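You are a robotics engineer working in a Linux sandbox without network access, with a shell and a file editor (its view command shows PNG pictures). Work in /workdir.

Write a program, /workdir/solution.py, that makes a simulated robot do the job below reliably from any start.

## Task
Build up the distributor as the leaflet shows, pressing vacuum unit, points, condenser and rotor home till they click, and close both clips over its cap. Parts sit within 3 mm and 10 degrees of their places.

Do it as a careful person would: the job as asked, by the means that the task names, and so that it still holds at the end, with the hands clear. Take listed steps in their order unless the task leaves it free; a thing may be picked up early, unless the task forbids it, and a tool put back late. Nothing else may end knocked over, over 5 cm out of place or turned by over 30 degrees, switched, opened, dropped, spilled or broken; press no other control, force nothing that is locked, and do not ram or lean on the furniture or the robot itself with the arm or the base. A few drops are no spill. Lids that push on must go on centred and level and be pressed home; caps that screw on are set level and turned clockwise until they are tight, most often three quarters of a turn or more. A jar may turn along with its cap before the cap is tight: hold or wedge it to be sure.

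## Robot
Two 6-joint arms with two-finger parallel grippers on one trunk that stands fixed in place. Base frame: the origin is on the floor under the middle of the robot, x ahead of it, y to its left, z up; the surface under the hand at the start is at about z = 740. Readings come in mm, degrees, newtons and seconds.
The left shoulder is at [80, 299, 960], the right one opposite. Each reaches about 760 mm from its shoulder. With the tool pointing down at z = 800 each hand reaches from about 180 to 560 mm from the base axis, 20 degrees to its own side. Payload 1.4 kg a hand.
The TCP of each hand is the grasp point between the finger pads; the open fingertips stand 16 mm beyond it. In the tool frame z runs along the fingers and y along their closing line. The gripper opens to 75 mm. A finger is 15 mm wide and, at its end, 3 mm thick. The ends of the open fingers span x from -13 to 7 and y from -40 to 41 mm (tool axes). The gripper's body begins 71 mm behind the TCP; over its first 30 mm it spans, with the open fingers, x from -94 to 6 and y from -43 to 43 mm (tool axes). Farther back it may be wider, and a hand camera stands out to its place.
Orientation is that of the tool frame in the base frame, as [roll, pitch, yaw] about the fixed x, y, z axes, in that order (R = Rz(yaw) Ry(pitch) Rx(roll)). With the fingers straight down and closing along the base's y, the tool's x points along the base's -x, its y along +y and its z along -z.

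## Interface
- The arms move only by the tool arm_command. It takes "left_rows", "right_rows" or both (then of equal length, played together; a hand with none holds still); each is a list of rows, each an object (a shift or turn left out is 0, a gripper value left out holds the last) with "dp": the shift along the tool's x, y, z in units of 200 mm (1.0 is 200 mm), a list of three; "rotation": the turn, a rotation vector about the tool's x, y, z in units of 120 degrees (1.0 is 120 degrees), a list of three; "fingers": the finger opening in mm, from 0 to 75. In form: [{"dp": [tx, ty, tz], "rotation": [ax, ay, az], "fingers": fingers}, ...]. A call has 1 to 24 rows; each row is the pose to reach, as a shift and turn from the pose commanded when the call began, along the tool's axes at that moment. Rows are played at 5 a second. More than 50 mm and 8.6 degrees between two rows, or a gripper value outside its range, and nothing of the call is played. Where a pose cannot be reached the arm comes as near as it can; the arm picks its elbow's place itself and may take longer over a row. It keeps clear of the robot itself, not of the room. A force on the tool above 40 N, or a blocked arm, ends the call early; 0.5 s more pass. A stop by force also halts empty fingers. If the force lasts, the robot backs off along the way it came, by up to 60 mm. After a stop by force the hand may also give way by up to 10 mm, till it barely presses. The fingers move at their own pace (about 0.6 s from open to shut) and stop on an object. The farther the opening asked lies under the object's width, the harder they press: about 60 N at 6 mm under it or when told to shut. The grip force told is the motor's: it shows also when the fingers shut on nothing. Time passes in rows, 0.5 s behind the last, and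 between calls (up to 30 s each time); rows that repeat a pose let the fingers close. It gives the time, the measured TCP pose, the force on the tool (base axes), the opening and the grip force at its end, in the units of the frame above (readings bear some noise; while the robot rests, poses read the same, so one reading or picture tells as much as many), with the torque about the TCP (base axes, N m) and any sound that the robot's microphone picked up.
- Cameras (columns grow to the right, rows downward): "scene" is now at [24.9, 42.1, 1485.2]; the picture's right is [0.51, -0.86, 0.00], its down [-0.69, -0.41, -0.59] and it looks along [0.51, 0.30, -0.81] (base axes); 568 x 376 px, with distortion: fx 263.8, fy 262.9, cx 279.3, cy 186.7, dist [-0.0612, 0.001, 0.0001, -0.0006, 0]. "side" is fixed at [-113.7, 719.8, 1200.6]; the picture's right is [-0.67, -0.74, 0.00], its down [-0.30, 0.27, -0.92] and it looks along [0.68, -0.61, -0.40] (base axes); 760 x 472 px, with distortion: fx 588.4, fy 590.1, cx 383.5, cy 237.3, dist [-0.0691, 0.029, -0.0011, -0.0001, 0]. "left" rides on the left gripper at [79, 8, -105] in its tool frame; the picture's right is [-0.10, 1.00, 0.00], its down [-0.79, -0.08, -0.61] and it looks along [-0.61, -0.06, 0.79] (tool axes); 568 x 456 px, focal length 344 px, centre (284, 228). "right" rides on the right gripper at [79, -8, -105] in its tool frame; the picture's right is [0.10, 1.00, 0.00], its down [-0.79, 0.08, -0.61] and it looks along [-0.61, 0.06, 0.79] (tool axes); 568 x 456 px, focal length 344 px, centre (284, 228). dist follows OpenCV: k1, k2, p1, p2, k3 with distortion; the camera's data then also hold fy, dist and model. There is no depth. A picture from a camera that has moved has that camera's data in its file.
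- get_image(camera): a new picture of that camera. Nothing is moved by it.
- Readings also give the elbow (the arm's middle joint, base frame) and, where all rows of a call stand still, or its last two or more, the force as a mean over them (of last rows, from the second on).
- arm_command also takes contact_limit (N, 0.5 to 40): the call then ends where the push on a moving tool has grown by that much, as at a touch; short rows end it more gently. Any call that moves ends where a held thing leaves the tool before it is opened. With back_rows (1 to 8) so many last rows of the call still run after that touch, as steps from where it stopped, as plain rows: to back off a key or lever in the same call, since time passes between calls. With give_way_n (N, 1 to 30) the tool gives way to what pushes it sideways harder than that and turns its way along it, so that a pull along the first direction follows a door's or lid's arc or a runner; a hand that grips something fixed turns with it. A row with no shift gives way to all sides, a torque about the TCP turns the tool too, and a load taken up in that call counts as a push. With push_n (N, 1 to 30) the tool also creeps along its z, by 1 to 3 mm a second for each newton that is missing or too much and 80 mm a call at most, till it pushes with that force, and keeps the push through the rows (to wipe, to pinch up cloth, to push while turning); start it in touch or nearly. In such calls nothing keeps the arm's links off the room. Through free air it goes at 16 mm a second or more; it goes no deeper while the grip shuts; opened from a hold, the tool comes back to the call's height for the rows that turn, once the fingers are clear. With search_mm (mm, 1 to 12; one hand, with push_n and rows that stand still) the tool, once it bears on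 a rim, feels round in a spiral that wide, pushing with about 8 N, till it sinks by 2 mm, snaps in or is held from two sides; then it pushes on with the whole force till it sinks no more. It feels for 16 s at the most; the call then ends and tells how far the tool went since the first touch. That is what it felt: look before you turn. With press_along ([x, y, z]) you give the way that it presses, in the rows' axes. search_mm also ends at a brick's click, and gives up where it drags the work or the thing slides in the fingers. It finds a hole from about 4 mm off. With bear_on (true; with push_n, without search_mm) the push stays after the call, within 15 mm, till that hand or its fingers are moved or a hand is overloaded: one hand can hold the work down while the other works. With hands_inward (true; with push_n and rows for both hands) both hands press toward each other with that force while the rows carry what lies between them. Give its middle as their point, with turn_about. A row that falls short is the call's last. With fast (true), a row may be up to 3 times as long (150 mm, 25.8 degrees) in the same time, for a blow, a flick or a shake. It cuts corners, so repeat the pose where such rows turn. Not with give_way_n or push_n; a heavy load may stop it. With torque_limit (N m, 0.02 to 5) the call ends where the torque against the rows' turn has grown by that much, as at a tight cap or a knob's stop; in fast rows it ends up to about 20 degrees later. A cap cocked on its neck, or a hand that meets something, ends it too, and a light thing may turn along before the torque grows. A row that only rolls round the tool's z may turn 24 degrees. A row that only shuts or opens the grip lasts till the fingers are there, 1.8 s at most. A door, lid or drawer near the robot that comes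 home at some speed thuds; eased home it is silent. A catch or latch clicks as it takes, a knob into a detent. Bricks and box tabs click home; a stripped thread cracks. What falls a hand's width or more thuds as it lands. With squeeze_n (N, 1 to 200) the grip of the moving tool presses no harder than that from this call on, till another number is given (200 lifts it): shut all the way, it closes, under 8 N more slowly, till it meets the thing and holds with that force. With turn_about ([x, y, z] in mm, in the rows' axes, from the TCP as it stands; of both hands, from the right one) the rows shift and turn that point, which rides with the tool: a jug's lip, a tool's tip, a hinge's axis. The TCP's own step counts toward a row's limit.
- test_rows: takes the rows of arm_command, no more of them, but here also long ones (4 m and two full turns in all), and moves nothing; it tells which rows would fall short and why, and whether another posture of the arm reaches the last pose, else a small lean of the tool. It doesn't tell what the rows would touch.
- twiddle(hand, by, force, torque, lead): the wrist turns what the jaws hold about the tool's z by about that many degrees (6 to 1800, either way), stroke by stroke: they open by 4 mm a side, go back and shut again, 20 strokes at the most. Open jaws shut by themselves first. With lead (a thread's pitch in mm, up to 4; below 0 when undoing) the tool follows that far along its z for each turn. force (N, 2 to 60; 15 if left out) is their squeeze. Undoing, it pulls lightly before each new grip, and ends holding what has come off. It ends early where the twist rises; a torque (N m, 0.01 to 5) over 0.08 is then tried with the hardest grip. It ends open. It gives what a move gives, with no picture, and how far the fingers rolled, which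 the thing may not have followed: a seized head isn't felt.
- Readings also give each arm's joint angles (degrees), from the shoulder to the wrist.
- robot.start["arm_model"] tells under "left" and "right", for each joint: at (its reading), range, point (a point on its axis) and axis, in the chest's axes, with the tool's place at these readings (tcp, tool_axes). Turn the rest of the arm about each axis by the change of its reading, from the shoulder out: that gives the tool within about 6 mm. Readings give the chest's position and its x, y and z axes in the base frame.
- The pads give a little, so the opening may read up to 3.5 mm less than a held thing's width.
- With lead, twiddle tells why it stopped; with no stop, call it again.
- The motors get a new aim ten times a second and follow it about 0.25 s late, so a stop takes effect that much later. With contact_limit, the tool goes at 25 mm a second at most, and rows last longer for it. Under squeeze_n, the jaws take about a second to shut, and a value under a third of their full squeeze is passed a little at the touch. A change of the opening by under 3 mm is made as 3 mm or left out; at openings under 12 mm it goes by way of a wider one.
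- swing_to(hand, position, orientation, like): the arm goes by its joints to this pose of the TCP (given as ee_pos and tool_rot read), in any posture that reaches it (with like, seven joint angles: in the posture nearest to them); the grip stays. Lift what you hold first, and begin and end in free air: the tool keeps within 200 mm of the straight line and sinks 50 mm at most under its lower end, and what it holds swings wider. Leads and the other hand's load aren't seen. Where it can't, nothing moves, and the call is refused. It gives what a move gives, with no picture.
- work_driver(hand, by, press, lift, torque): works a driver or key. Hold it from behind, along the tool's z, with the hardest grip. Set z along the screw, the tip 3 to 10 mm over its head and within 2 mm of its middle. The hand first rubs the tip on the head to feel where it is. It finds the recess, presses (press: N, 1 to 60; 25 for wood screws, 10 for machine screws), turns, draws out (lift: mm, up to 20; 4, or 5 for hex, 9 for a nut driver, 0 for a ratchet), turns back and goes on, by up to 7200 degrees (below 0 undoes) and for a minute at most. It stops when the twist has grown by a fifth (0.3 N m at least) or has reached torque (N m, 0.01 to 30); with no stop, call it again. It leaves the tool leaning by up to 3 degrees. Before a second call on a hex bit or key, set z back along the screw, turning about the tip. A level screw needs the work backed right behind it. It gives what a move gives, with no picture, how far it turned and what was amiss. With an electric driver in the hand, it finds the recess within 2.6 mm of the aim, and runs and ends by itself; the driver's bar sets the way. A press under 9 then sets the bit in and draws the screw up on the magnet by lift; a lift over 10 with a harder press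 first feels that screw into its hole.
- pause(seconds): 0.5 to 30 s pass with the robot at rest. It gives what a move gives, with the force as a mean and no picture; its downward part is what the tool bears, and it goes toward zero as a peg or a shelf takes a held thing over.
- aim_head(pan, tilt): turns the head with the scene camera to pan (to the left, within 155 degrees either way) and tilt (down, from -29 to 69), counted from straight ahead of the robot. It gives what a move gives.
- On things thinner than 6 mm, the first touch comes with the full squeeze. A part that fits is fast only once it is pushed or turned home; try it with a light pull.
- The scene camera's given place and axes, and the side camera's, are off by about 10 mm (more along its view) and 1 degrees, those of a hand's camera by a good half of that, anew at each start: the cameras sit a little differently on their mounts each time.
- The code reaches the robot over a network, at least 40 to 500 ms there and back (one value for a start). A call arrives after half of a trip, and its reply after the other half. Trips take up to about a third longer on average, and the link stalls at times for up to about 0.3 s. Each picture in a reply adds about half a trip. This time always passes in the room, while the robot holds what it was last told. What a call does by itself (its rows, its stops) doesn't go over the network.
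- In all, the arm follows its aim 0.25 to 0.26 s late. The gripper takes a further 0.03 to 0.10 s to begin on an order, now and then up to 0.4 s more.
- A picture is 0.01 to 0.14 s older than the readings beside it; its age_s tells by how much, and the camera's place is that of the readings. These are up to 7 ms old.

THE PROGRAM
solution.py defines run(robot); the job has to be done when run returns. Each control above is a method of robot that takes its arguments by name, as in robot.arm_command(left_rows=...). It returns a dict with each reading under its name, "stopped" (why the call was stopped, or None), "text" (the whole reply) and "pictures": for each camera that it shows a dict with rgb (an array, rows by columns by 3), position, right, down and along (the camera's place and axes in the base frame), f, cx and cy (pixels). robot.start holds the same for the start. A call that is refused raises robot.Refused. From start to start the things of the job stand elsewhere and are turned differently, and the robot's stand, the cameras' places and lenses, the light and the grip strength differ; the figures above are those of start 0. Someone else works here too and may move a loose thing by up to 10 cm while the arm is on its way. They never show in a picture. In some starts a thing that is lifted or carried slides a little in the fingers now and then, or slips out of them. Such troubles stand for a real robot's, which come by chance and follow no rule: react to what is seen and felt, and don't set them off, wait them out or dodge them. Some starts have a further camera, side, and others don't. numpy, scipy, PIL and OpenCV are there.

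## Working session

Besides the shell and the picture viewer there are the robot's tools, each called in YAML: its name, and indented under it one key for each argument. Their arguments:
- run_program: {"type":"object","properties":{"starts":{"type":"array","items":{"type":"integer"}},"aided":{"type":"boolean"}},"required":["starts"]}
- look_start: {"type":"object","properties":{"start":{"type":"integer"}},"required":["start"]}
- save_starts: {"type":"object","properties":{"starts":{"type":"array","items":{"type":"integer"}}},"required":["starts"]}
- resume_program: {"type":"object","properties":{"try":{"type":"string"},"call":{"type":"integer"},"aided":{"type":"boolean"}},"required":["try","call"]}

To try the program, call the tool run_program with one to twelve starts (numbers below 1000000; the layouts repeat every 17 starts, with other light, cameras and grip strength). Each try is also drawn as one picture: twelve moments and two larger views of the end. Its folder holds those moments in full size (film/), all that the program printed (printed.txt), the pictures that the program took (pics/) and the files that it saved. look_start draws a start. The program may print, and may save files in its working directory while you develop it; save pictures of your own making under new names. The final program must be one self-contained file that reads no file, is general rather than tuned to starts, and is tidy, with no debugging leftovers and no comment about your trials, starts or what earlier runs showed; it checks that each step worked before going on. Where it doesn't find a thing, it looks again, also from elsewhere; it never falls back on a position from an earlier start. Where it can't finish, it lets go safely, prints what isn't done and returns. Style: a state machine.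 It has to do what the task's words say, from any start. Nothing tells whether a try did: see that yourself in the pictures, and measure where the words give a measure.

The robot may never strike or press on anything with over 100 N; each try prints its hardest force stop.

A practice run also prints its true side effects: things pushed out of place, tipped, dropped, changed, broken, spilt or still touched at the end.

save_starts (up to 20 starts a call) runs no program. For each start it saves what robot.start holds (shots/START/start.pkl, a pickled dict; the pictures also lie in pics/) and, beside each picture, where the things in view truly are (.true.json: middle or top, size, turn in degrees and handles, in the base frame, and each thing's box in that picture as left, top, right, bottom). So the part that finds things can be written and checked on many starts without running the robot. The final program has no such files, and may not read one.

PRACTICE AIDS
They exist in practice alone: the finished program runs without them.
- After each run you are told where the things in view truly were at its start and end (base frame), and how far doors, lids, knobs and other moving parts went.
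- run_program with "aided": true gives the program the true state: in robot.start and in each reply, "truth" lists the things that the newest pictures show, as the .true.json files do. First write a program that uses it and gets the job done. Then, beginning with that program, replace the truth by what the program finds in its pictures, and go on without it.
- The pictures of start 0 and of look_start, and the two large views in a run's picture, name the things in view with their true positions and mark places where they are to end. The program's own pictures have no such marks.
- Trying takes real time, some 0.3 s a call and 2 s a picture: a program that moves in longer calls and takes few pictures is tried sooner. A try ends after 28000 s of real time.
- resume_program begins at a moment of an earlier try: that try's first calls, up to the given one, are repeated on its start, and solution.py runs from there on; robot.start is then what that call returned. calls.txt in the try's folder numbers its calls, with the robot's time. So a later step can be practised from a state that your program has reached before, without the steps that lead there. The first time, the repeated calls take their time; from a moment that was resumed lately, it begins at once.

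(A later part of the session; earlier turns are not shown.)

```bash
cd /workdir && cat src/h_job.py
```

```text
# ----------------------------------------------------------------------------------------------
# The job as a state machine: each state does one step, checks it and returns the next state
# ----------------------------------------------------------------------------------------------

PATIENCE = 24
PRESSES = [(8, 0, 0), (14, 0, 0), (19, 0, 0), (24, 0, 0), (24, 0, 3), (24, 0, -3), (29, 0, 0), (29, 2, 0), (29, -2, 0),
           (34, 0, 0), (34, 0, 4), (34, 0, -4)]
GRIP_SPREAD = np.array([0.9, 0.7, 0.9, 1.0, 0.7, 1.5])
FINGER_FACES = np.array([[1, 0, 0], [0, cos(12), sin(12)], [0, -cos(12), sin(12)], [-cos(42), 0, sin(42)]])
CLIP_ARC = [(62, 100), (42, 108)] + [(35 + angle / 18, angle) for angle in range(98, 0, -8)]
ASIDES = [0.8 * math.sqrt(max(k - 1, 0)) * np.array([cos(137 * k), sin(137 * k)]) for k in range(14)]


class Job(Crew):
    def __init__(self, robot):
        super().__init__(robot)
        self.step, self.seated, self.open_clips = 0, [], [1, -1]
        self.part = self.move = self.way_out = self.last_place = self.oriented = None
        self.tries, self.clicks, self.presses, self.shunned, self.unhemmed = 0, 0, [], [], []

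    # ---- what is where

    @property
    def seat(self):
        return SEATS[self.step]

    @property
    def loose(self):
        return [thing for thing in self.world.things if thing.kind in GRASPS and thing not in self.seated]

    def others(self, *parts):
        return [thing for thing in self.world.things if thing not in parts]

    def base_frame(self, seat):
        """Where a seat's base is, or will be."""
        placed = [thing.frame for thing in [self.housing] + self.seated if thing.kind is seat.base]
        return placed[0] if placed else self.housing.frame @ [s for s in SEATS if s.kind is seat.base][-1].frames[0]

    def track_assembly(self, view):
        for thing in [self.housing] + [thing for thing in self.seated if thing.kind in (PLATE, SHAFT)]:
            self.world.track(view, thing)

    def free_spots(self, part):
        """Some places on the bare bench where a part could be laid down."""
        radius = part.kind.mesh.radius
        places = carry(self.housing.frame, [(x, y, 0) for x in range(-170, 60, 25) for y in range(-380, 381, 25)
                                            if math.hypot(x, y) > 140 + radius])
        places = np.array([place for place in places if place[0] > 270
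                           and points_gap(self.others(part), place[None] + 15 * UP, 200) > radius + 35])
        handy = [(360, 0), (400, 150), (400, -150), (400, 300), (400, -300), part.middle[:2]]
        return np.unique([places[np.linalg.norm(places[:, :2] - near, axis=1).argmin()] for near in handy], axis=0)

    # ---- planning

    def planner(self, part, others):
        seat = next(seat for seat in SEATS[self.step:] if seat.kind is part.kind)
        shunned = [(arm, tool) for kind, arm, tool in self.shunned if kind is part.kind]
        return Planner(self.arms, others, part, seat, self.base_frame(seat), shunned, np.interp(self.tries, (4, 10), (2, 0.2)))

    def best_move(self, parts, leave_out=()):
        """The best move that brings one of these parts to its seat or nearer to it."""
        moves = []
        for part in parts:
            planner = self.planner(part, self.others(part, *leave_out))
            moves.append(planner.plan(self.free_spots(part)))
        return min(filter(None, moves), key=lambda move: move.cost + 4 * (not move.final), default=None)

    def rescue(self):
        """The move that takes a later part from where the assembly would come to hem it in."""
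        for part in self.loose:
            turn = next(index for index, seat in enumerate(SEATS) if seat.kind is part.kind)
            if turn > self.step and part not in self.unhemmed:
                ahead = SEATS[self.step:turn]
                then = [thing for thing in self.others(part) if thing.kind not in [seat.kind for seat in ahead]]
                then += [Thing(seat.kind, self.base_frame(seat) @ seat.frames[0]) for seat in ahead]
                later = min(self.planner(part, then).picks().values(), default=math.inf)
                if later < 3.5:
                    self.unhemmed.append(part)
                    continue
                planner = self.planner(part, self.others(part))
                picks = planner.picks()
                if not picks and not self.unblock([part]):
                    return planner.shove()
                if min(picks.values(), default=math.inf) < later - 1.5:
                    return planner.relay(picks, self.free_spots(part))
        return None

    def unblock(self, parts):
        """The move of a loose part that is in the way of these."""
        def nearness(thing):
            return min(norm(thing.middle - other.middle) for other in parts + [self.housing]) - thing.kind.mesh.radius

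        near = sorted((thing for thing in self.loose if thing not in parts), key=nearness)
        count = next((count for count in range(1, len(near) + 1) if self.best_move(parts, near[:count])), 0)
        for blocker in reversed(near[:count]):
            planner = self.planner(blocker, self.others(blocker))
            move = planner.relay(planner.picks(), self.free_spots(blocker))
            if move:
                return move
        return None

    # ---- states: finding and choosing

    def start(self):
        self.survey()
        return self.choose

    def choose(self):
        """Plans the next move."""
        self.tries, self.presses = self.tries + 1, list(PRESSES)
        if self.tries > PATIENCE:
            return self.give_up
        if self.step == len(SEATS):
            return self.close_clip if self.open_clips else self.review
        due = [part for part in self.loose if part.kind is self.seat.kind]
        if not due:
            return self.seek
        if self.seat.kind is CAP and due[0] is not self.oriented:
            return self.orient
        self.move = (self.rescue() or self.best_move(due) or self.unblock(due)
                     or self.planner(due[0], self.others(due[0])).shove())
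        if self.move is None:
            self.last_place = due[0].middle
            self.world.things.remove(due[0])
            raise Setback(f"no way was found to seat the {self.seat.kind.name}")
        self.part = self.move.part
        return self.approach

    def seek(self):
        """Searches the bench for the part that is due, first round where it was last."""
        kind, region = self.seat.kind, self.bench(240 + 12 * self.tries)
        near = 0 if self.last_place is None else np.linalg.norm((GRID - self.last_place)[..., :2], axis=2)
        for view in self.sweep(region * (1 + 30 * np.exp(-(near / 110) ** 2)), 14):
            self.study(view, [kind], region, anyhow=True)
            if any(part.kind is kind for part in self.loose):
                return self.choose
        return self.seek_aloft

    def seek_aloft(self):
        """Searches the housing, and what is built on it, for the part that is due."""
        kind = self.seat.kind
        for distance in (200, 250) * 3:
            view = self.look_at(carry(self.housing.frame, (0, 0, 70)), distance + kind.mesh.radius)
            if view:
                self.world.track(view, self.housing)
                fit = best_of(self.world.perched(view, kind))
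                if fit:
                    self.world.add(view, kind, fit)
                    return self.choose
        self.tries += 6
        raise Setback(f"the {kind.name} was not found")

    def orient(self):
        """Looks at the cap from the side, as only its lugs tell how it is turned."""
        cap = self.world.find(CAP)[0]
        for distance in (260, 300, 260, 340):
            view = self.look_at(cap.middle, distance)
            if view:
                self.last_place, cap = cap.middle, self.world.find_again(view, cap)
                if cap is None:
                    raise Setback("the cap is no longer where it was")
                self.oriented = self.world.orient(view, cap)
                if self.oriented:
                    return self.choose
        self.oriented = cap
        return self.choose

    # ---- states: taking a part

    def grasp_pose(self, height):
        return withdrawn(self.part.frame @ self.move.grasp.tool, height)

    def approach(self):
        """Hovers over the part and makes sure that it still lies as planned."""
        arm, old = self.move.arm, self.part
        self.travel(arm, raised(arm, self.grasp_pose(24), HOVER - 24), self.move.grasp.opening)
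        view, planned = self.look(arm), carry(old.frame, old.kind.mesh.points)
        if norm(old.middle - self.housing.middle) < 170:
            self.track_assembly(view)
        self.last_place, self.part = old.middle, self.world.find_again(view, old)
        if self.part is None:
            raise Setback(f"the {old.kind.name} is no longer where it was")
        moved = np.linalg.norm(carry(self.part.frame, old.kind.mesh.points) - planned, axis=1).max()
        if moved > 7 or min(joint_room(arm.joints_for(self.grasp_pose(height))) for height in (0, 18)) < 1:
            return self.choose
        return self.shove if self.move.shoved else self.grip

    def shove(self):
        """Shoves a part that the fingers cannot get round to a better place."""
        arm, part, goal = self.move.arm, self.part, self.move.goal
        self.way_out = self.grasp_pose(25)
        arm.glide(self.grasp_pose(12), 4)
        arm.settle(self.grasp_pose(0), 1.5)
        arm.glide(goal @ self.move.grasp.tool, 2, free=False)
        self.world.things.remove(part)
        self.leave(goal, resting_doubt(part.kind, goal, 10, 20))
        return self.choose

    def grip(self):
        """Goes down round the part, closes the fingers and lifts it, unless it is in its seat already."""
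        arm, part = self.move.arm, self.part
        self.way_out = self.grasp_pose(25)
        arm.glide(self.grasp_pose(18), 4)
        view = self.look(arm)
        if not (self.world.track(view, part) or self.world.hides(view, part)):
            raise Setback(f"the {part.kind.name} is not between the fingers")
        arm.glide(self.grasp_pose(5), 2.5)
        arm.settle(self.grasp_pose(0), 0.9)
        if arm.miss(self.grasp_pose(0)) > 6:
            raise Setback(f"the fingers do not get round the {part.kind.name}")
        lying = inv(arm.tool) @ part.frame
        self.close_on(lying, self.world.doubt(view, part))
        self.world.things.remove(part)
        if not (self.move.final and self.docked):
            sunk = part.kind is SHAFT and part.frame[2, 2] > 0.95
            arm.glide(shift(0, 0, 48 if sunk else 12) @ arm.tool, 2.5, free=False)
            self.rise(arm, 30)
        self.way_out = None
        turned = [arm.load.frame @ pose(rz(turn)) for turn in (-15, 15) if part.kind in TURN_IN_GRIP]
        if not self.world.track_load(self.look(arm), lying, *turned):
            raise Setback(f"the {part.kind.name} is not seen in the fingers")
        return self.convey

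    def close_on(self, lying, doubt):
        """Shuts the fingers on the part, which lies at this frame in the tool's axes and is squared by them."""
        arm, grasp, kind = self.move.arm, self.move.grasp, self.part.kind
        arm.set_fingers(0)
        if not grasp.width - 3.5 < arm.opening < grasp.width + (2.8 if grasp.firm else 4):
            raise Setback(f"the fingers did not close on the {kind.name} as they should")
        middle, across = carry(lying, grasp.middle), lying[:3, :3] @ grasp.square[:3, 1]
        squaring = rotmat(unit(np.cross(across, (0, 1, 0))) * angle_between(across, (0, 1, 0)))
        held = pose(squaring, middle * [1, 0, 1]) @ shift(*-middle) @ lying
        arm.load = Thing(kind, held, doubt + doubt_about(held, middle * [1, 0, 1], GRIP_SPREAD))
        if kind in TURN_IN_GRIP:
            arm.load.doubt += doubt_about(np.eye(4), grasp.middle, [0, 0, 0, 0, 0, 6])

    def sight(self):
        """Measures the load, unless its seat hides too much of it, and what it is to go into."""
        view = self.look(self.move.arm)
        if not (self.world.track_load(view) or self.docked):
            raise Setback(f"the {self.part.kind.name} is not seen in the fingers")
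        self.track_assembly(view)

    def convey(self):
        """Plans again with the grasp as it turned out."""
        arm, planned = self.move.arm, self.move
        slid = norm(carry(arm.load.frame - inv(planned.grasp.tool), planned.grasp.middle))
        grasp = Grasp(inv(arm.load.frame), planned.grasp.middle, planned.grasp.width, planned.grasp.play,
                      firm=planned.grasp.firm and slid < 7)
        if planned.final and self.docked:
            planned.grasp = grasp
            return self.line_up
        planner, held = self.planner(self.part, self.world.things), {(arm, grasp): 0}
        move = planner.seatings(held, least_room=-0.8).get((arm, grasp)) if planned.final else None
        self.move = (move or planner.relay(held, self.free_spots(self.part))
                     or Move(0, self.part, arm, grasp, self.part.frame))
        return self.line_up if self.move.final else self.set_down

    def set_down(self):
        """Lays the part on the bench."""
        arm, kind, goal = self.move.arm, self.part.kind, self.move.goal
        self.travel(arm, raised(arm, goal @ inv(arm.load.frame), 25))
        self.world.track_load(self.look(arm))
        arm.glide(shift(0, 0, 4) @ goal @ inv(arm.load.frame), 3)
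        arm.glide(shift(0, 0, -1) @ goal @ inv(arm.load.frame), free=False)
        arm.set_fingers(self.move.grasp.opening)
        self.leave(kind.lying_near(goal), resting_doubt(kind, goal, 6, 10))
        return self.choose

    def leave(self, frame, doubt):
        """Notes where the part was left and draws the fingers back from it."""
        arm = self.move.arm
        self.part, arm.load, self.way_out = Thing(self.part.kind, frame, doubt), None, None
        self.world.things.append(self.part)
        arm.glide(shift(0, 0, 18) @ arm.tool if self.move.final else withdrawn(arm.tool, 22), 3, free=False)

    # ---- states: seating a part

    @property
    def way(self):
        return self.base_frame(self.seat)[:3, :3] @ self.seat.way

    def place_near(self, frame):
        """Of the places that the seat allows, the one nearest to a frame."""
        return min((self.base_frame(self.seat) @ place for place in self.seat.frames),
                   key=lambda place: norm(step_between(place, frame)))

    @property
    def goal(self):
        return self.place_near(self.move.goal)

    def across(self, amounts):
        """A vector at right angles to the way in."""
        first = unit(np.cross(self.way, (0, 1, 0) if self.seat.way[2] else UP))
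        return amounts[0] * first + amounts[1] * np.cross(self.way, first)

    def seat_pose(self, out, aside=(0, 0), twist=0):
        """The tool's pose with the part so far out of its seat, aside, and twisted about the way in."""
        part = self.goal @ pose(rotmat(self.seat.way * twist))
        return shift(*(self.across(aside) - self.way * out)) @ part @ inv(self.move.arm.load.frame)

    def offset(self, aside=(0, 0)):
        """How far the load is out of its seat, and how far off the line that leads there."""
        arm = self.move.arm
        miss = ((arm.tool - self.seat_pose(0, aside)) @ arm.load.frame)[:3, 3]
        return -miss @ self.way, norm(np.cross(miss, self.way))

    @property
    def docked(self):
        """Whether the load is in the mouth of its seat."""
        out, off = self.offset()
        return -4 < out < self.seat.mouth + 2.5 and off < 4

    def line_up(self):
        """Brings the part before the mouth of its seat."""
        arm, seat, self.clicks = self.move.arm, self.seat, self.link.clicks
        if not self.docked:
            gap = next((gap for gap in (24, 20, 16)
                        if joint_room(arm.joints_for(self.seat_pose(seat.mouth + gap))) > 1), 12)
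            self.travel(arm, arm.reach(self.seat_pose(seat.mouth + gap)))
            self.sight()
        self.way_out = self.seat_pose(seat.mouth + 12)
        arm.glide(self.seat_pose(seat.mouth + 8), 3)
        self.sight()
        return self.insert

    def ease(self):
        """Takes the strain off the arm where the load is."""
        arm = self.move.arm
        joints = arm.joints_for(self.seat_pose(self.offset()[0] + 0.5) @ inv(arm.tweak))
        arm.bear([(arm.joints if joint_room(joints) < 0 else joints, np.zeros(3))], self.goal[:3, 3])

    def wiggle(self, out, force, twist, aside=(0, 0)):
        """Presses the load lightly and twists it to and fro."""
        arm = self.move.arm
        path = [arm.joints_for(self.seat_pose(out, aside, twist * sin(angle)) @ inv(arm.tweak))
                for angle in range(0, 361, 24)]
        path = [joints for joints in path if joint_room(joints) >= 0] or [arm.joints]
        arm.follow(path, arm.strain(force * self.way, self.goal[:3, 3]), free=False)

    def creep_up(self, aside):
        """Comes close to the mouth in short steps that correct the load's place across the way."""
        arm, mouth = self.move.arm, self.seat.mouth
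        for gap in (4.5, 2.5, 2, 1.5, 1.5):
            arm.glide(self.seat_pose(mouth + gap, aside), 1)
            out, off = self.offset(aside)
            if gap < 3 and off < 0.5 or out < mouth + 0.5 and off < 1:
                break

    def insert(self):
        """Slides the part in, and tries again, more and more aside, while it stays on the rim."""
        arm, seat = self.move.arm, self.seat
        for count, aside in enumerate(ASIDES):
            self.creep_up(aside)
            arm.glide(self.seat_pose(seat.inside - 2, aside), 0.9, free=False)
            self.wiggle(seat.inside - 2, 2 * (not seat.let_go), 10 if seat.turned_in else 3, aside)
            self.sight()
            if self.offset()[0] < np.interp(count, (1, 6), (seat.inside, seat.mouth - 1)):
                arm.glide(self.seat_pose(seat.let_go), 2, free=False)
                return self.press if seat.clicks else self.bed_in
            self.ease()
            arm.glide(self.seat_pose(seat.mouth + 8), 2.5)
        raise Setback(f"the {seat.kind.name} does not go in")

    def bed_in(self):
        """Works a part that does not click down into its seat and sets its turn right."""
        arm = self.move.arm
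        if not self.seat.let_go:
            self.wiggle(0, 4, 3)
            self.sight()
            if abs(step_between(self.goal, arm.tool @ arm.load.frame)[5]) > 2:
                with contextlib.suppress(Setback):
                    arm.glide(self.seat_pose(0), 1, free=False)
        return self.release

    @property
    def clicked(self):
        return self.link.clicks > self.clicks

    def press_till_click(self, arm, tool, way, point, play):
        """Presses in short strokes, harder and harder and rocking a little, while the hand stays in its place."""
        while self.presses and not self.clicked:
            force, *rock = self.presses.pop(0)
            with contextlib.suppress(Setback):
                level, push = arm.reach(tool), force * way
                rocked = arm.reach(pose(rotmat(tool[:3, :2] @ rock), point) @ shift(*-point) @ tool)
                arm.bear([(level, push), (rocked, push), (level, 3 * way)], point)
            if arm.miss(tool) > play:
                break
        return self.clicked

    def press(self):
        """Presses the part home, and lines it up again where a blocked arm has backed off with it."""
        self.wiggle(0, 4, 3)
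        if self.press_till_click(self.move.arm, self.seat_pose(0), self.way, self.goal[:3, 3], 9):
            return self.release
        if not self.presses:
            raise Setback(f"the {self.part.kind.name} does not click")
        return self.line_up

    def release(self):
        """Takes the strain off the arm and lets go of the part in its seat."""
        arm = self.move.arm
        self.ease()
        arm.set_fingers(self.move.grasp.opening)
        self.leave(self.goal, doubt_about(self.goal, self.goal[:3, 3], ASKEW_SPREAD))
        self.rise(arm, 35)
        return self.check

    def sits(self):
        return self.seat.holds(self.part, self.place_near(self.part.frame))

    def inspect(self):
        """Looks at the part that was let go, from elsewhere too, till it is seen to sit right."""
        view = self.look(self.move.arm)
        for distance in (160, 200, 240, None):
            if view:
                self.track_assembly(view)
                self.part = self.world.track_seated(view, self.part, self.goal)
            if distance is None or self.part in self.world.marks and self.sits():
                break
            view = self.look_at(self.part.middle, distance + 2 * self.part.kind.mesh.radius)
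        if self.part not in self.world.marks:
            self.last_place = self.part.middle
            self.world.things.remove(self.part)
            raise Setback(f"the {self.part.kind.name} is not seen in its seat")

    def check(self):
        """Makes sure that the part has clicked, or else that it is seen to sit in its place."""
        kind = self.part.kind
        if not (self.seat.clicks and self.clicked):
            self.inspect()
            if self.seat.clicks or not self.sits():
                raise Setback(f"the {kind.name} does not sit right")
        self.tries, self.shunned = 0, []
        if self.step + 1 < len(SEATS) and SEATS[self.step + 1].turned_in:
            self.step += 1
            if not self.sits():
                return self.choose
        turn = step_between(self.place_near(self.part.frame), self.part.frame)[5]
        self.world.things.remove(self.part)
        self.seated.append(near_place(kind, self.base_frame(self.seat) @ self.seat.frames[0] @ pose(rz(turn)), SNUG_SPREAD))
        self.world.things.append(self.seated[-1])
        self.step += 1
        return self.choose

    # ---- states: the clips and the end

    def clip_way(self, side, rot):
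        """Tool poses that bring the shut fingertips under a clip's tab and lift it up to the cap."""
        hinge = clip_frame(self.housing.frame, side, 0)
        return [pose(hinge[:3, :3] @ rot, carry(hinge, (0, radius * sin(angle), radius * cos(angle))))
                @ shift(*-FINGERTIP) for radius, angle in CLIP_ARC]

    def plan_clip(self, side):
        """The arm that closes a clip best, and the tool's turn in the axes of the clip's hinge."""
        options, inward = [], -side * self.housing.frame[:3, 1]
        for swing, lean, roll in itertools.product(range(-75, 76, 15), (55, 45, 35, 25), range(0, 360, 15)):
            rot = rz(swing) @ rx(-lean) @ rz(roll) @ DOWN
            ramp = (FINGER_FACES @ rot[2]).max()
            way = self.clip_way(side, rot) if ramp > sin(21) else []
            for arm in self.arms:
                path = [arm.joints_for(tool) for tool in way[::2] + way[-1:]]
                if path and min(map(joint_room, path)) > 4:
                    strain = arm.strain(25 * inward, carry(way[-1], FINGERTIP), path[-1])
                    cost = 10 * max(0, 0.65 - ramp) + abs(swing) / 40 + np.abs(strain).max() / 10
                    options.append((cost + max(0, 2 - joint_room(path[-1] + strain)) / 4, arm, rot, path))
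        best = None
        for cost, arm, rot, path in sorted(options, key=lambda option: option[0]):
            if best is None or cost < best[0]:
                away = min(arm_gap(self.others(*self.seated, self.housing, *self.world.find(CLIP)), arm, joints, 0)
                           for joints in path)
                close = min(things_gap(self.seated, shift(*(-12 * inward)) @ arm.tool_at(joints), 0) for joints in path)
                cost += max(0, 15 - away) / 3 + max(0, 15 - close) / 2
                if away > 4 and close > 10 and (best is None or cost < best[0]):
                    best = cost, arm, rot
        if best is None:
            raise Setback("a clip is out of reach")
        return best[1:]

    def close_clip(self):
        """Lifts a clip with the fingertips and presses it over the cap till it clicks."""
        side, self.move, self.clicks = self.open_clips[0], None, self.link.clicks
        arm, rot = self.plan_clip(side)
        self.travel(arm, arm.reach(self.clip_way(side, rot)[0]), 0)
        self.track_assembly(self.look(arm))
        way, inward = self.clip_way(side, rot), -side * self.housing.frame[:3, 1]
        self.way_out = shift(*(-50 * inward)) @ way[-1]
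        arm.glide(way[1], 3)
        arm.follow([arm.reach(tool) for tool in way[2:]], free=False)
        arm.glide(shift(*(-10 * inward)) @ way[-1], 2.5, free=False)
        arm.settle(shift(*(-5 * inward)) @ way[-1], 1.2)
        arm.glide(way[-1], 1, free=False)
        if not self.press_till_click(arm, way[-1], inward, carry(way[-1], FINGERTIP), 15):
            raise Setback("a clip does not click")
        self.open_clips.pop(0)
        self.clips[side].frame = clip_frame(self.housing.frame, side, 0)
        self.back_out(arm)
        return self.choose

    def review(self):
        """Looks the work over till the cap is seen in its seat and each clip against it."""
        def worth(arm, joints):
            return -abs(carry(inv(self.housing.frame), arm.tool_at(joints)[:3, 3])[1] - 80 * sum(unseen)) / 40

        place, unseen, sprung, cap_sits = self.seated[-1].prior, {1, -1}, set(), False
        for distance in (250, 280) * 3:
            view = self.look_at(place[:3, 3], distance, worth=worth) if unseen or not cap_sits else None
            if view:
                self.world.track(view, self.housing)
                self.seated[-1] = cap = self.world.track_seated(view, self.seated[-1], place)
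                cap_sits = cap_sits or cap in self.world.marks and SEATS[-1].holds(cap, place)
                angles = {side: self.clip_angle(view, side) for side in unseen}
                unseen -= {side for side, angle in angles.items() if angle in (0, 15)}
                sprung |= {side for side, angle in angles.items() if angle}
        self.open_clips = list(sprung & unseen)
        if not cap_sits:
            self.step -= 1
            return self.give_up
        return self.choose if self.open_clips else self.finish

    def finish(self):
        self.park()
        print("The distributor is built up and both clips are closed.")

    # ---- states: after a setback

    def after(self, setback):
        print(f"Setback: {setback}")
        self.tries += 1
        return self.recover if self.tries < PATIENCE + 6 else self.give_up

    def back_out(self, arm):
        way_out, self.way_out = self.way_out, None
        if way_out is not None:
            arm.glide(way_out, 3, free=False)

    def recover(self):
        """Backs out of where the arm was stopped, and has what it still holds laid down."""
        arm, move = self.working, self.move
        if self.floor:
            return self.start
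        if move and arm is move.arm:
            self.shunned.append((move.part.kind, arm, move.grasp.tool))
            if arm.load:
                arm.set_fingers(0)
            if arm.load and arm.opening < move.grasp.width - 5:
                self.last_place, arm.load = carry(arm.tool, arm.load.middle), None
            if arm.load is None:
                arm.set_fingers(move.grasp.opening)
            elif move.final and (self.seat.turned_in or self.docked and self.clicked):
                return self.release
        if arm:
            self.back_out(arm)
        if arm and arm.load:
            move.final = False
            return self.convey
        return self.choose

    def give_up(self):
        """Lets go, clears the hands and tells what is left to do."""
        left = [seat.kind.name for seat in SEATS[self.step:] if not seat.turned_in or seat is self.seat]
        print("Not done:", ", ".join(left + ["clip"] * len(self.open_clips)))
        with contextlib.suppress(Setback):
            if self.working and self.working.load:
                self.working.load = None
                self.working.set_fingers(self.move.grasp.opening)
            self.park()


def run(robot):
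    job = Job(robot)
    state = job.start
    while state:
        try:
            state = state()
        except Setback as setback:
            state = job.after(setback)
```

```bash
cd /workdir && cat src/a_geom.py src/b_models.py
```

```text
import contextlib
import itertools
import math

import cv2
import numpy as np
from scipy.spatial import cKDTree
from scipy.spatial.transform import Rotation

# ----------------------------------------------------------------------------------------------
# Poses: 4 x 4 matrices, millimetres and degrees
# ----------------------------------------------------------------------------------------------

UP = np.array([0.0, 0.0, 1.0])
DOWN = np.diag([-1.0, 1.0, -1.0])
DEG = math.pi / 180
TABLE = 740.0


def sin(angle):
    return math.sin(angle * DEG)


def cos(angle):
    return math.cos(angle * DEG)


def rx(a):
    return np.array([[1, 0, 0], [0, cos(a), -sin(a)], [0, sin(a), cos(a)]])


def ry(a):
    return np.array([[cos(a), 0, sin(a)], [0, 1, 0], [-sin(a), 0, cos(a)]])


def rz(a):
    return np.array([[cos(a), -sin(a), 0], [sin(a), cos(a), 0], [0, 0, 1]])


def pose(rot=None, at=(0, 0, 0)):
    result = np.eye(4)
    if rot is not None:
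        result[:3, :3] = rot
    result[:3, 3] = at
    return result


def shift(x, y, z):
    return pose(at=(x, y, z))


def inv(frame):
    return pose(frame[:3, :3].T, -frame[:3, :3].T @ frame[:3, 3])


def carry(frame, points):
    return np.asarray(points, float) @ frame[:3, :3].T + frame[:3, 3]


def norm(vector):
    return float(np.linalg.norm(vector))


def unit(vector):
    return np.asarray(vector, float) / max(norm(vector), 1e-12)


def rotvec(rot):
    return cv2.Rodrigues(np.ascontiguousarray(rot[:3, :3]))[0].ravel() / DEG


def rotmat(vector):
    return cv2.Rodrigues(np.asarray(vector, float) * DEG)[0]


def step_pose(step):
    """The pose of six numbers: a shift and a rotation vector."""
    return pose(rotmat(step[3:]), step[:3])


def step_between(start, end):
    """The six numbers that lead from one pose to another, in the axes of the first."""
    delta = inv(start) @ end
    return np.concatenate([delta[:3, 3], rotvec(delta)])


def adjoint(frame):
    """Turns a step in the axes of a frame into the same step in the axes that the frame is given in."""
    rot = frame[:3, :3]
    return np.block([[rot, np.cross(frame[:3, 3], rot.T).T * DEG], [np.zeros((3, 3)), rot]])


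def blend(start, end, share):
    return start @ step_pose(step_between(start, end) * share)


def heading(vector):
    return math.atan2(vector[1], vector[0]) / DEG


def angle_between(a, b):
    return math.acos(np.clip(unit(a) @ unit(b), -1, 1)) / DEG


def wrap(angle, period=360):
    return (angle + period / 2) % period - period / 2


# ----------------------------------------------------------------------------------------------
# Meshes
# ----------------------------------------------------------------------------------------------


class Mesh:
    """Triangles with a material each, and the edges that they share."""

    def __init__(self, *solids):
        starts = np.cumsum([0] + [len(s[0]) for s in solids])
        self.points = np.vstack([s[0] for s in solids])
        faces = np.vstack([s[1] + start for s, start in zip(solids, starts)])
        material = np.concatenate([s[2] for s in solids])
        corners = self.points[faces]
        normals = np.cross(corners[:, 1] - corners[:, 0], corners[:, 2] - corners[:, 0])
        area = np.linalg.norm(normals, axis=1) / 2
        real = area > 1e-6
        self.faces, self.material, self.area = faces[real], material[real], area[real]
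        self.normals = normals[real] / (2 * self.area[:, None])
        sharing = {}
        for index, face in enumerate(self.faces.tolist()):
            for a, b in zip(face, face[1:] + face[:1]):
                sharing.setdefault((min(a, b), max(a, b)), []).append(index)
        table = np.array([[*edge, *both] for edge, both in sharing.items() if len(both) == 2])
        bend = np.sum(self.normals[table[:, 2]] * self.normals[table[:, 3]], axis=1)
        sharp = (bend < cos(28)) | (self.material[table[:, 2]] != self.material[table[:, 3]])
        useful = sharp | (bend < 0.99999)
        self.edges, self.edge_faces, self.sharp = table[useful, :2], table[useful, 2:], sharp[useful]
        self.low, self.high = self.points.min(axis=0), self.points.max(axis=0)
        self.middle = (self.low + self.high) / 2
        self.radius = float(np.linalg.norm(self.points - self.middle, axis=1).max())
        self.clouds = {}

    def cloud(self, pace):
        """Points all over the surface, about so far apart."""
        if pace not in self.clouds:
            random = np.random.default_rng(0)
            count = int(8 * self.area.sum() / pace ** 2)
            corners = self.points[self.faces[random.choice(len(self.area), count, p=self.area / self.area.sum())]]
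            points = np.vstack([self.points, np.einsum("nk,nkj->nj", random.dirichlet([1, 1, 1], count), corners)])
            self.clouds[pace] = points[np.unique(np.floor(points / pace), axis=0, return_index=True)[1]]
        return self.clouds[pace]


def loft(rings, material, caps=True):
    """A skin over rings of points, each counter-clockwise as seen from the next."""
    count = len(rings[0])
    materials = material if isinstance(material, list) else [material] * (len(rings) - 1)
    here = np.arange(count)
    beside = (here + 1) % count
    faces, kinds = [], []
    for level, kind in enumerate(materials):
        a, b = here + level * count, beside + level * count
        faces += [np.stack([a, b, b + count], 1), np.stack([a, b + count, a + count], 1)]
        kinds += [kind] * (2 * count)
    if caps:
        fan = np.stack([np.zeros(count - 2, int), here[1:-1], here[2:]], 1)
        faces += [fan[:, ::-1], fan + (len(rings) - 1) * count]
        kinds += [materials[0]] * (count - 2) + [materials[-1]] * (count - 2)
    return np.vstack(rings).astype(float), np.vstack(faces), np.array(kinds)


def lathe(profile, material, sides=20, caps=True):
    """A solid of revolution about z from (radius, height) pairs."""
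    turn = np.arange(sides) * 2 * math.pi / sides
    return loft([np.stack([r * np.cos(turn), r * np.sin(turn), np.full(sides, z)], 1)
                 for r, z in profile], material, caps)


def rectangle(x0, x1, y0, y1, z):
    return np.array([[x0, y0, z], [x1, y0, z], [x1, y1, z], [x0, y1, z]], float)


def box(x0, x1, y0, y1, z0, z1, material):
    return loft([rectangle(x0, x1, y0, y1, z0), rectangle(x0, x1, y0, y1, z1)], material)


def placed(solid, rot=None, at=(0, 0, 0)):
    return carry(pose(rot, at), solid[0]), solid[1], solid[2]


def flatted(solid, low=-np.inf, high=np.inf):
    """The solid with flats cut at two values of x."""
    points = solid[0].copy()
    points[:, 0] = np.clip(points[:, 0], low, high)
    return points, solid[1], solid[2]


def both_ways(*solids):
    """The solids and their copies after half a turn about z."""
    return [placed(solid, rz(turn)) for turn in (0, 180) for solid in solids]
# ----------------------------------------------------------------------------------------------
# The things of the job. The housing's origin is on the bench under its bowl; its vacuum socket
# opens toward -x and its clips stand at +y and -y.
# ----------------------------------------------------------------------------------------------

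BENCH, ALLOY, BLUE, STEEL, DARK, BRASS, RED, ORANGE, MAROON, BLACK, BEECH, PAPER = range(12)

CLIP_PIVOT = (0, 56.2, 66)
CLIP_OPEN = 75
FINGER_Z = np.array([-71, -62, -50, -35, -20, -8, 2, 10, 16])
FINGER_FAR = np.array([-94, -92, -64.6, -48.8, -35.8, -24.9, -15.3, -8.2, -2.8])
FINGER_REACH = np.array([-96, -96, -91, -56.5, -38.3, -27.5, -17.6, -10.2, -5.6])
FINGER_NEAR = 7.8
FINGER_THICK = np.array([24, 24, 22.4, 16.7, 10.5, 7.2, 5, 3.8, 2.2])


def housing_solids():
    flat = np.radians(np.linspace(-35.7, 35.7, 9))
    bowl = [(14, 58), (14, 68), (46.1, 68), (46.1, 84), (43, 84), (41.6, 82.6), (41.6, 74), (7.8, 74),
            (6.2, 72.4), (6.2, 44)]
    socket = [(10.8, 20), (10.8, 43.5), (6.2, 43.5), (6.1, 43.4), (6.1, 29.5)]
    return [box(-48, 48, -62, 62, 0, 7.6, BLUE), box(-21, 21, -23.4, 23.4, 7.6, 33, BLUE),
            lathe(bowl, [ALLOY] * 8 + [BLACK], 48), placed(lathe(socket, [ALLOY] * 3 + [BLACK]), ry(-90), (0, 0, 54)),
            loft([np.stack([41.6 * np.cos(flat), 41.6 * np.sin(flat), 0 * flat + z], 1) for z in (74, 81.4)], ALLOY),
            *both_ways(box(45.75, 49.7, -10.9, 10.9, 70, 82.4, ALLOY), box(7, 9, 44, 60, 60.4, 69.2, ALLOY),
                       box(-9, -7, 44, 60, 60.4, 69.2, ALLOY),
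                       *[placed(lathe([(4.9, 7.6), (4.9, 8.6)], STEEL, 14), at=(35.6, y, 0)) for y in (-50.2, 50.2)])]


def clip_solids():
    return [box(-5.9, 5.9, -0.7, 0.7, 0, 34.6, STEEL), box(-5.9, 5.9, -6.4, 0, 32.4, 34.6, STEEL),
            placed(box(-5.9, 5.9, -0.7, 0.7, 0, 13, STEEL), rx(-40), (0, 0, 36))]


def vacuum_solids():
    profile = [(2.1, -62.6), (3.7, -57), (3, -57), (3, -49.6), (16.5, -48), (21.9, -43.8), (21.9, -38.4),
               (22.6, -38.4), (22.6, -35.3), (21.9, -35.3), (21.9, -29.3), (18.3, -26.4), (9.9, -24.9),
               (9.9, -12.7), (5.9, -12.7), (5.9, 0)]
    return [placed(lathe(profile, [BRASS] * 14 + [STEEL], 28), ry(90))]


def plate_solids():
    def pocket(y, a, b):
        return loft([rectangle(-a - wall, a + wall, y - b - wall, y + b + wall, z)
                     for wall, z in ((1.1, 4), (1.1, 8.4), (0, 7.3), (0, 4))], STEEL, caps=False)

    return [flatted(lathe([(7.5, 0), (41, 0), (41, 4), (7.5, 4)], STEEL, 48, caps=False), high=33),
            lathe([(11.6, 4), (11.6, 18), (7.5, 18), (6.3, 16.5), (6.3, 0)], BRASS, 24, caps=False),
            pocket(25.5, 14.75, 7.75), pocket(-25.5, 12.7, 8.65),
            *[placed(lathe([(3, 4), (3, 5.1)], STEEL, 12), at=(x, 0, 0)) for x in (-32.1, 25.1)]]


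def points_solids():
    def rod(radius, length, turn, at, material):
        return placed(lathe([(radius, 0), (radius, length)], material, 10), rz(turn) @ ry(90), at)

    return [box(-14, 14, -7, 7, 0, 3.2, STEEL), box(-13.9, -3.2, -6.7, 6.7, 3.2, 16.7, RED),
            box(11.1, 14, -6.9, 6.9, 3.2, 16.8, STEEL), box(-3.2, 11.1, 4, 6.9, 3.2, 15, STEEL),
            placed(lathe([(2.3, 16.7), (2.3, 17)], BRASS, 12), at=(-8.5, 0, 0)), rod(1.8, 4, 0, (7.1, 0, 13), STEEL),
            rod(1.4, 7, -5, (-3.2, -3, 13), ORANGE), rod(1.4, 5, 40, (3.3, -3.5, 13), ORANGE)]


def condenser_solids():
    half = [(4.7, 12), (4.7, 11), (7.1, 11), (7.9, 10.2), (7.9, 3.85), (8.1, 3.85)]
    can = lathe([(r, -z) for r, z in half] + half[::-1], [BLACK] + [STEEL] * 3 + [BLUE] * 3 + [STEEL] * 3 + [BLACK])
    return [box(-12, 12, -8, 8, 0, 1.7, STEEL), placed(can, ry(90), (0, 0, 8.8)),
            box(-3.9, 3.9, -8.2, 8.2, 1.7, 7.5, STEEL)]


def shaft_solids():
    stem = [(5.9, 6.3), (5.9, 59), (9.75, 59), (9.75, 69), (35, 69), (35, 72), (12.6, 72), (12.6, 76.9),
            (5.8, 76.9), (5.8, 84.3), (4.6, 84.3), (4.6, 92.5), (3.2, 94)]
    return [flatted(lathe([(5.9, 0), (5.9, 6.3)], STEEL), -2.05, 2.05),
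            lathe(stem, [STEEL] * 3 + [DARK] * 3 + [STEEL] * 6, 32),
            *both_ways(placed(lathe([(2.2, 72), (2.2, 81.7), (0.7, 83.3)], STEEL, 10), at=(0, 22, 0)),
                       placed(lathe([(1.65, 72), (1.65, 77)], STEEL, 8), at=(31.3, -10.7, 0)))]


def weight_solids():
    def section(inner, outer):
        return np.array([[*inner, 0], [*inner, 8.5], [*outer, 8.5], [*outer, 0]])

    nose = [section((22 - 7.65 * cos(a), -7.65 * sin(a)), (22 + 7.65 * cos(a), -7.65 * sin(a))) for a in (80, 60, 40, 20)]
    body = [section((14.3 * cos(a), 14.3 * sin(a)), (29.6 * cos(a), 29.6 * sin(a))) for a in np.linspace(0, 95, 13)]
    return [loft(nose + body, DARK), placed(lathe([(2.7, -0.05), (2.7, 8.55)], BLACK, 12), at=(22, 0, 0))]


def rotor_solids():
    return [lathe([(12, 0), (12, 16.7)], ORANGE, 28), box(0, 27.6, -6.7, 6.7, 9.9, 16.7, ORANGE),
            box(-3.3, 30.5, -3.4, 3.4, 16.7, 17.9, BRASS)]


def cap_solids():
    def tower(radius, low, top):
        return lathe([(radius, low), (radius, top), (3.2, top), (3.2, top - 8)], [MAROON, MAROON, BLACK], 16)

    wall = [(50.5, 0), (50.5, 6.2), (47.6, 10.7), (44.2, 64.5), (39, 67.7), (22, 70), (8, 72)]
    return [lathe(wall, MAROON, 48), tower(8.6, 70, 99.7),
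            *[placed(tower(6, 64.5, 81.6), at=rz(60 * k) @ [33, 0, 0]) for k in range(6)]]


def lug_solids():
    return both_ways(box(-7.8, 7.8, 44, 53, 13.3, 21, MAROON))


def block_solids():
    return [box(-22, 22, -22, 22, 0, 40, BEECH), lathe([(7, 35), (7, 40.05)], BLACK, 16)]


def leaflet_solids():
    return [placed(box(0, 2, -210, 210, 0, 297, PAPER), ry(27))]


def hand_mesh(opening):
    inner = opening / 2 + np.array([2, 2, 1.5, 1, 0.5, 0, 0, 0, 0])
    back = opening / 2 + np.array([2, 2, 3, 2.3, 1.5, 0.7, 0, 0, 0])
    edge = [8, 8, 8, 7, 6, 5, 4, 3, 1.5]
    rings = [np.array([[FINGER_FAR[k], back[k], z], [6.4, inner[k], z], [FINGER_NEAR, inner[k] + FINGER_THICK[k], z],
                       [FINGER_FAR[k], back[k] + edge[k], z]]) for k, z in enumerate(FINGER_Z)]
    return Mesh(loft(rings, BLACK), loft([ring[::-1] * [1, -1, 1] for ring in rings], BLACK),
                box(-94, 8, -70, 70, -90, -64, BLACK))


class Kind:
    """A kind of thing: its shape, the ways in which it can lie, and the turns in which it looks much the same."""

    def __init__(self, name, solids, key, weight=0.0, rests=(np.eye(3),), period=360, alike=(0,), axis=None):
        self.name, self.mesh, self.key, self.weight = name, Mesh(*solids), key, weight
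        self.period, self.alike, self.axis = period, alike, axis
        self.rests = [self.resting(rot) for rot in rests]
        self.cloud = self.mesh.cloud(1.2 + self.mesh.radius / 32)
        self.tree = cKDTree(self.cloud)

    def resting(self, rot):
        """The pose with this turn that has the thing's middle over the origin and its foot at z = 0."""
        x, y, _ = rot @ self.mesh.middle
        return pose(rot, (-x, -y, -(self.mesh.points @ rot[2]).min()))

    def lying_near(self, frame):
        """The pose of rest on the bench that is nearest to a frame."""
        rot = frame[:3, :3]
        if self.axis is None:
            up = max((rot @ rest[2, :3] for rest in self.rests), key=lambda up: up[2])
            rot = rotmat(unit(np.cross(up, UP)) * angle_between(up, UP)) @ rot
        elif self is VACUUM:
            rot = rz(heading(rot[:, 0])) @ ry(angle_between(rot[:, 0], UP) - 90)
        return shift(*carry(frame, self.mesh.middle)[:2], TABLE) @ self.resting(rot)


LEVEL = np.eye(3)
HOUSING = Kind("housing", housing_solids(), BLUE, alike=range(-84, 85, 12))
CLIP = Kind("clip", clip_solids(), STEEL)
LEAFLET = Kind("leaflet", leaflet_solids(), PAPER)
BLOCK = Kind("block", block_solids(), BEECH, period=90)
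VACUUM = Kind("vacuum unit", vacuum_solids(), BRASS, 0.6, (LEVEL, ry(28), ry(-52)), axis=(1, 0, 0))
PLATE = Kind("plate", plate_solids(), STEEL, 1.8, alike=range(0, 360, 15))
POINTS = Kind("points", points_solids(), RED, 0.2, (rx(90), rx(-90), LEVEL, rx(180), ry(90), ry(-90)))
CONDENSER = Kind("condenser", condenser_solids(), STEEL, 0.2, (LEVEL, rx(90), ry(90), rx(180)), period=180)
SHAFT = Kind("shaft", shaft_solids(), DARK, 1.8, (ry(65), LEVEL, ry(20), ry(40), ry(145)), period=180,
             alike=range(0, 180, 30), axis=(0, 0, 1))
WEIGHT = Kind("weight", weight_solids(), DARK, 0.4, (LEVEL, rx(180), ry(90) @ rz(-42), ry(-90) @ rz(-42)))
ROTOR = Kind("rotor", rotor_solids(), ORANGE, 0.15, (LEVEL, rx(180), ry(11) @ rx(90), ry(11) @ rx(-90)))
CAP = Kind("cap", cap_solids() + lug_solids(), MAROON, 1.5, period=180, alike=range(0, 180, 20))
BARE_CAP, LUGS = Mesh(*cap_solids()), Mesh(*lug_solids())
```

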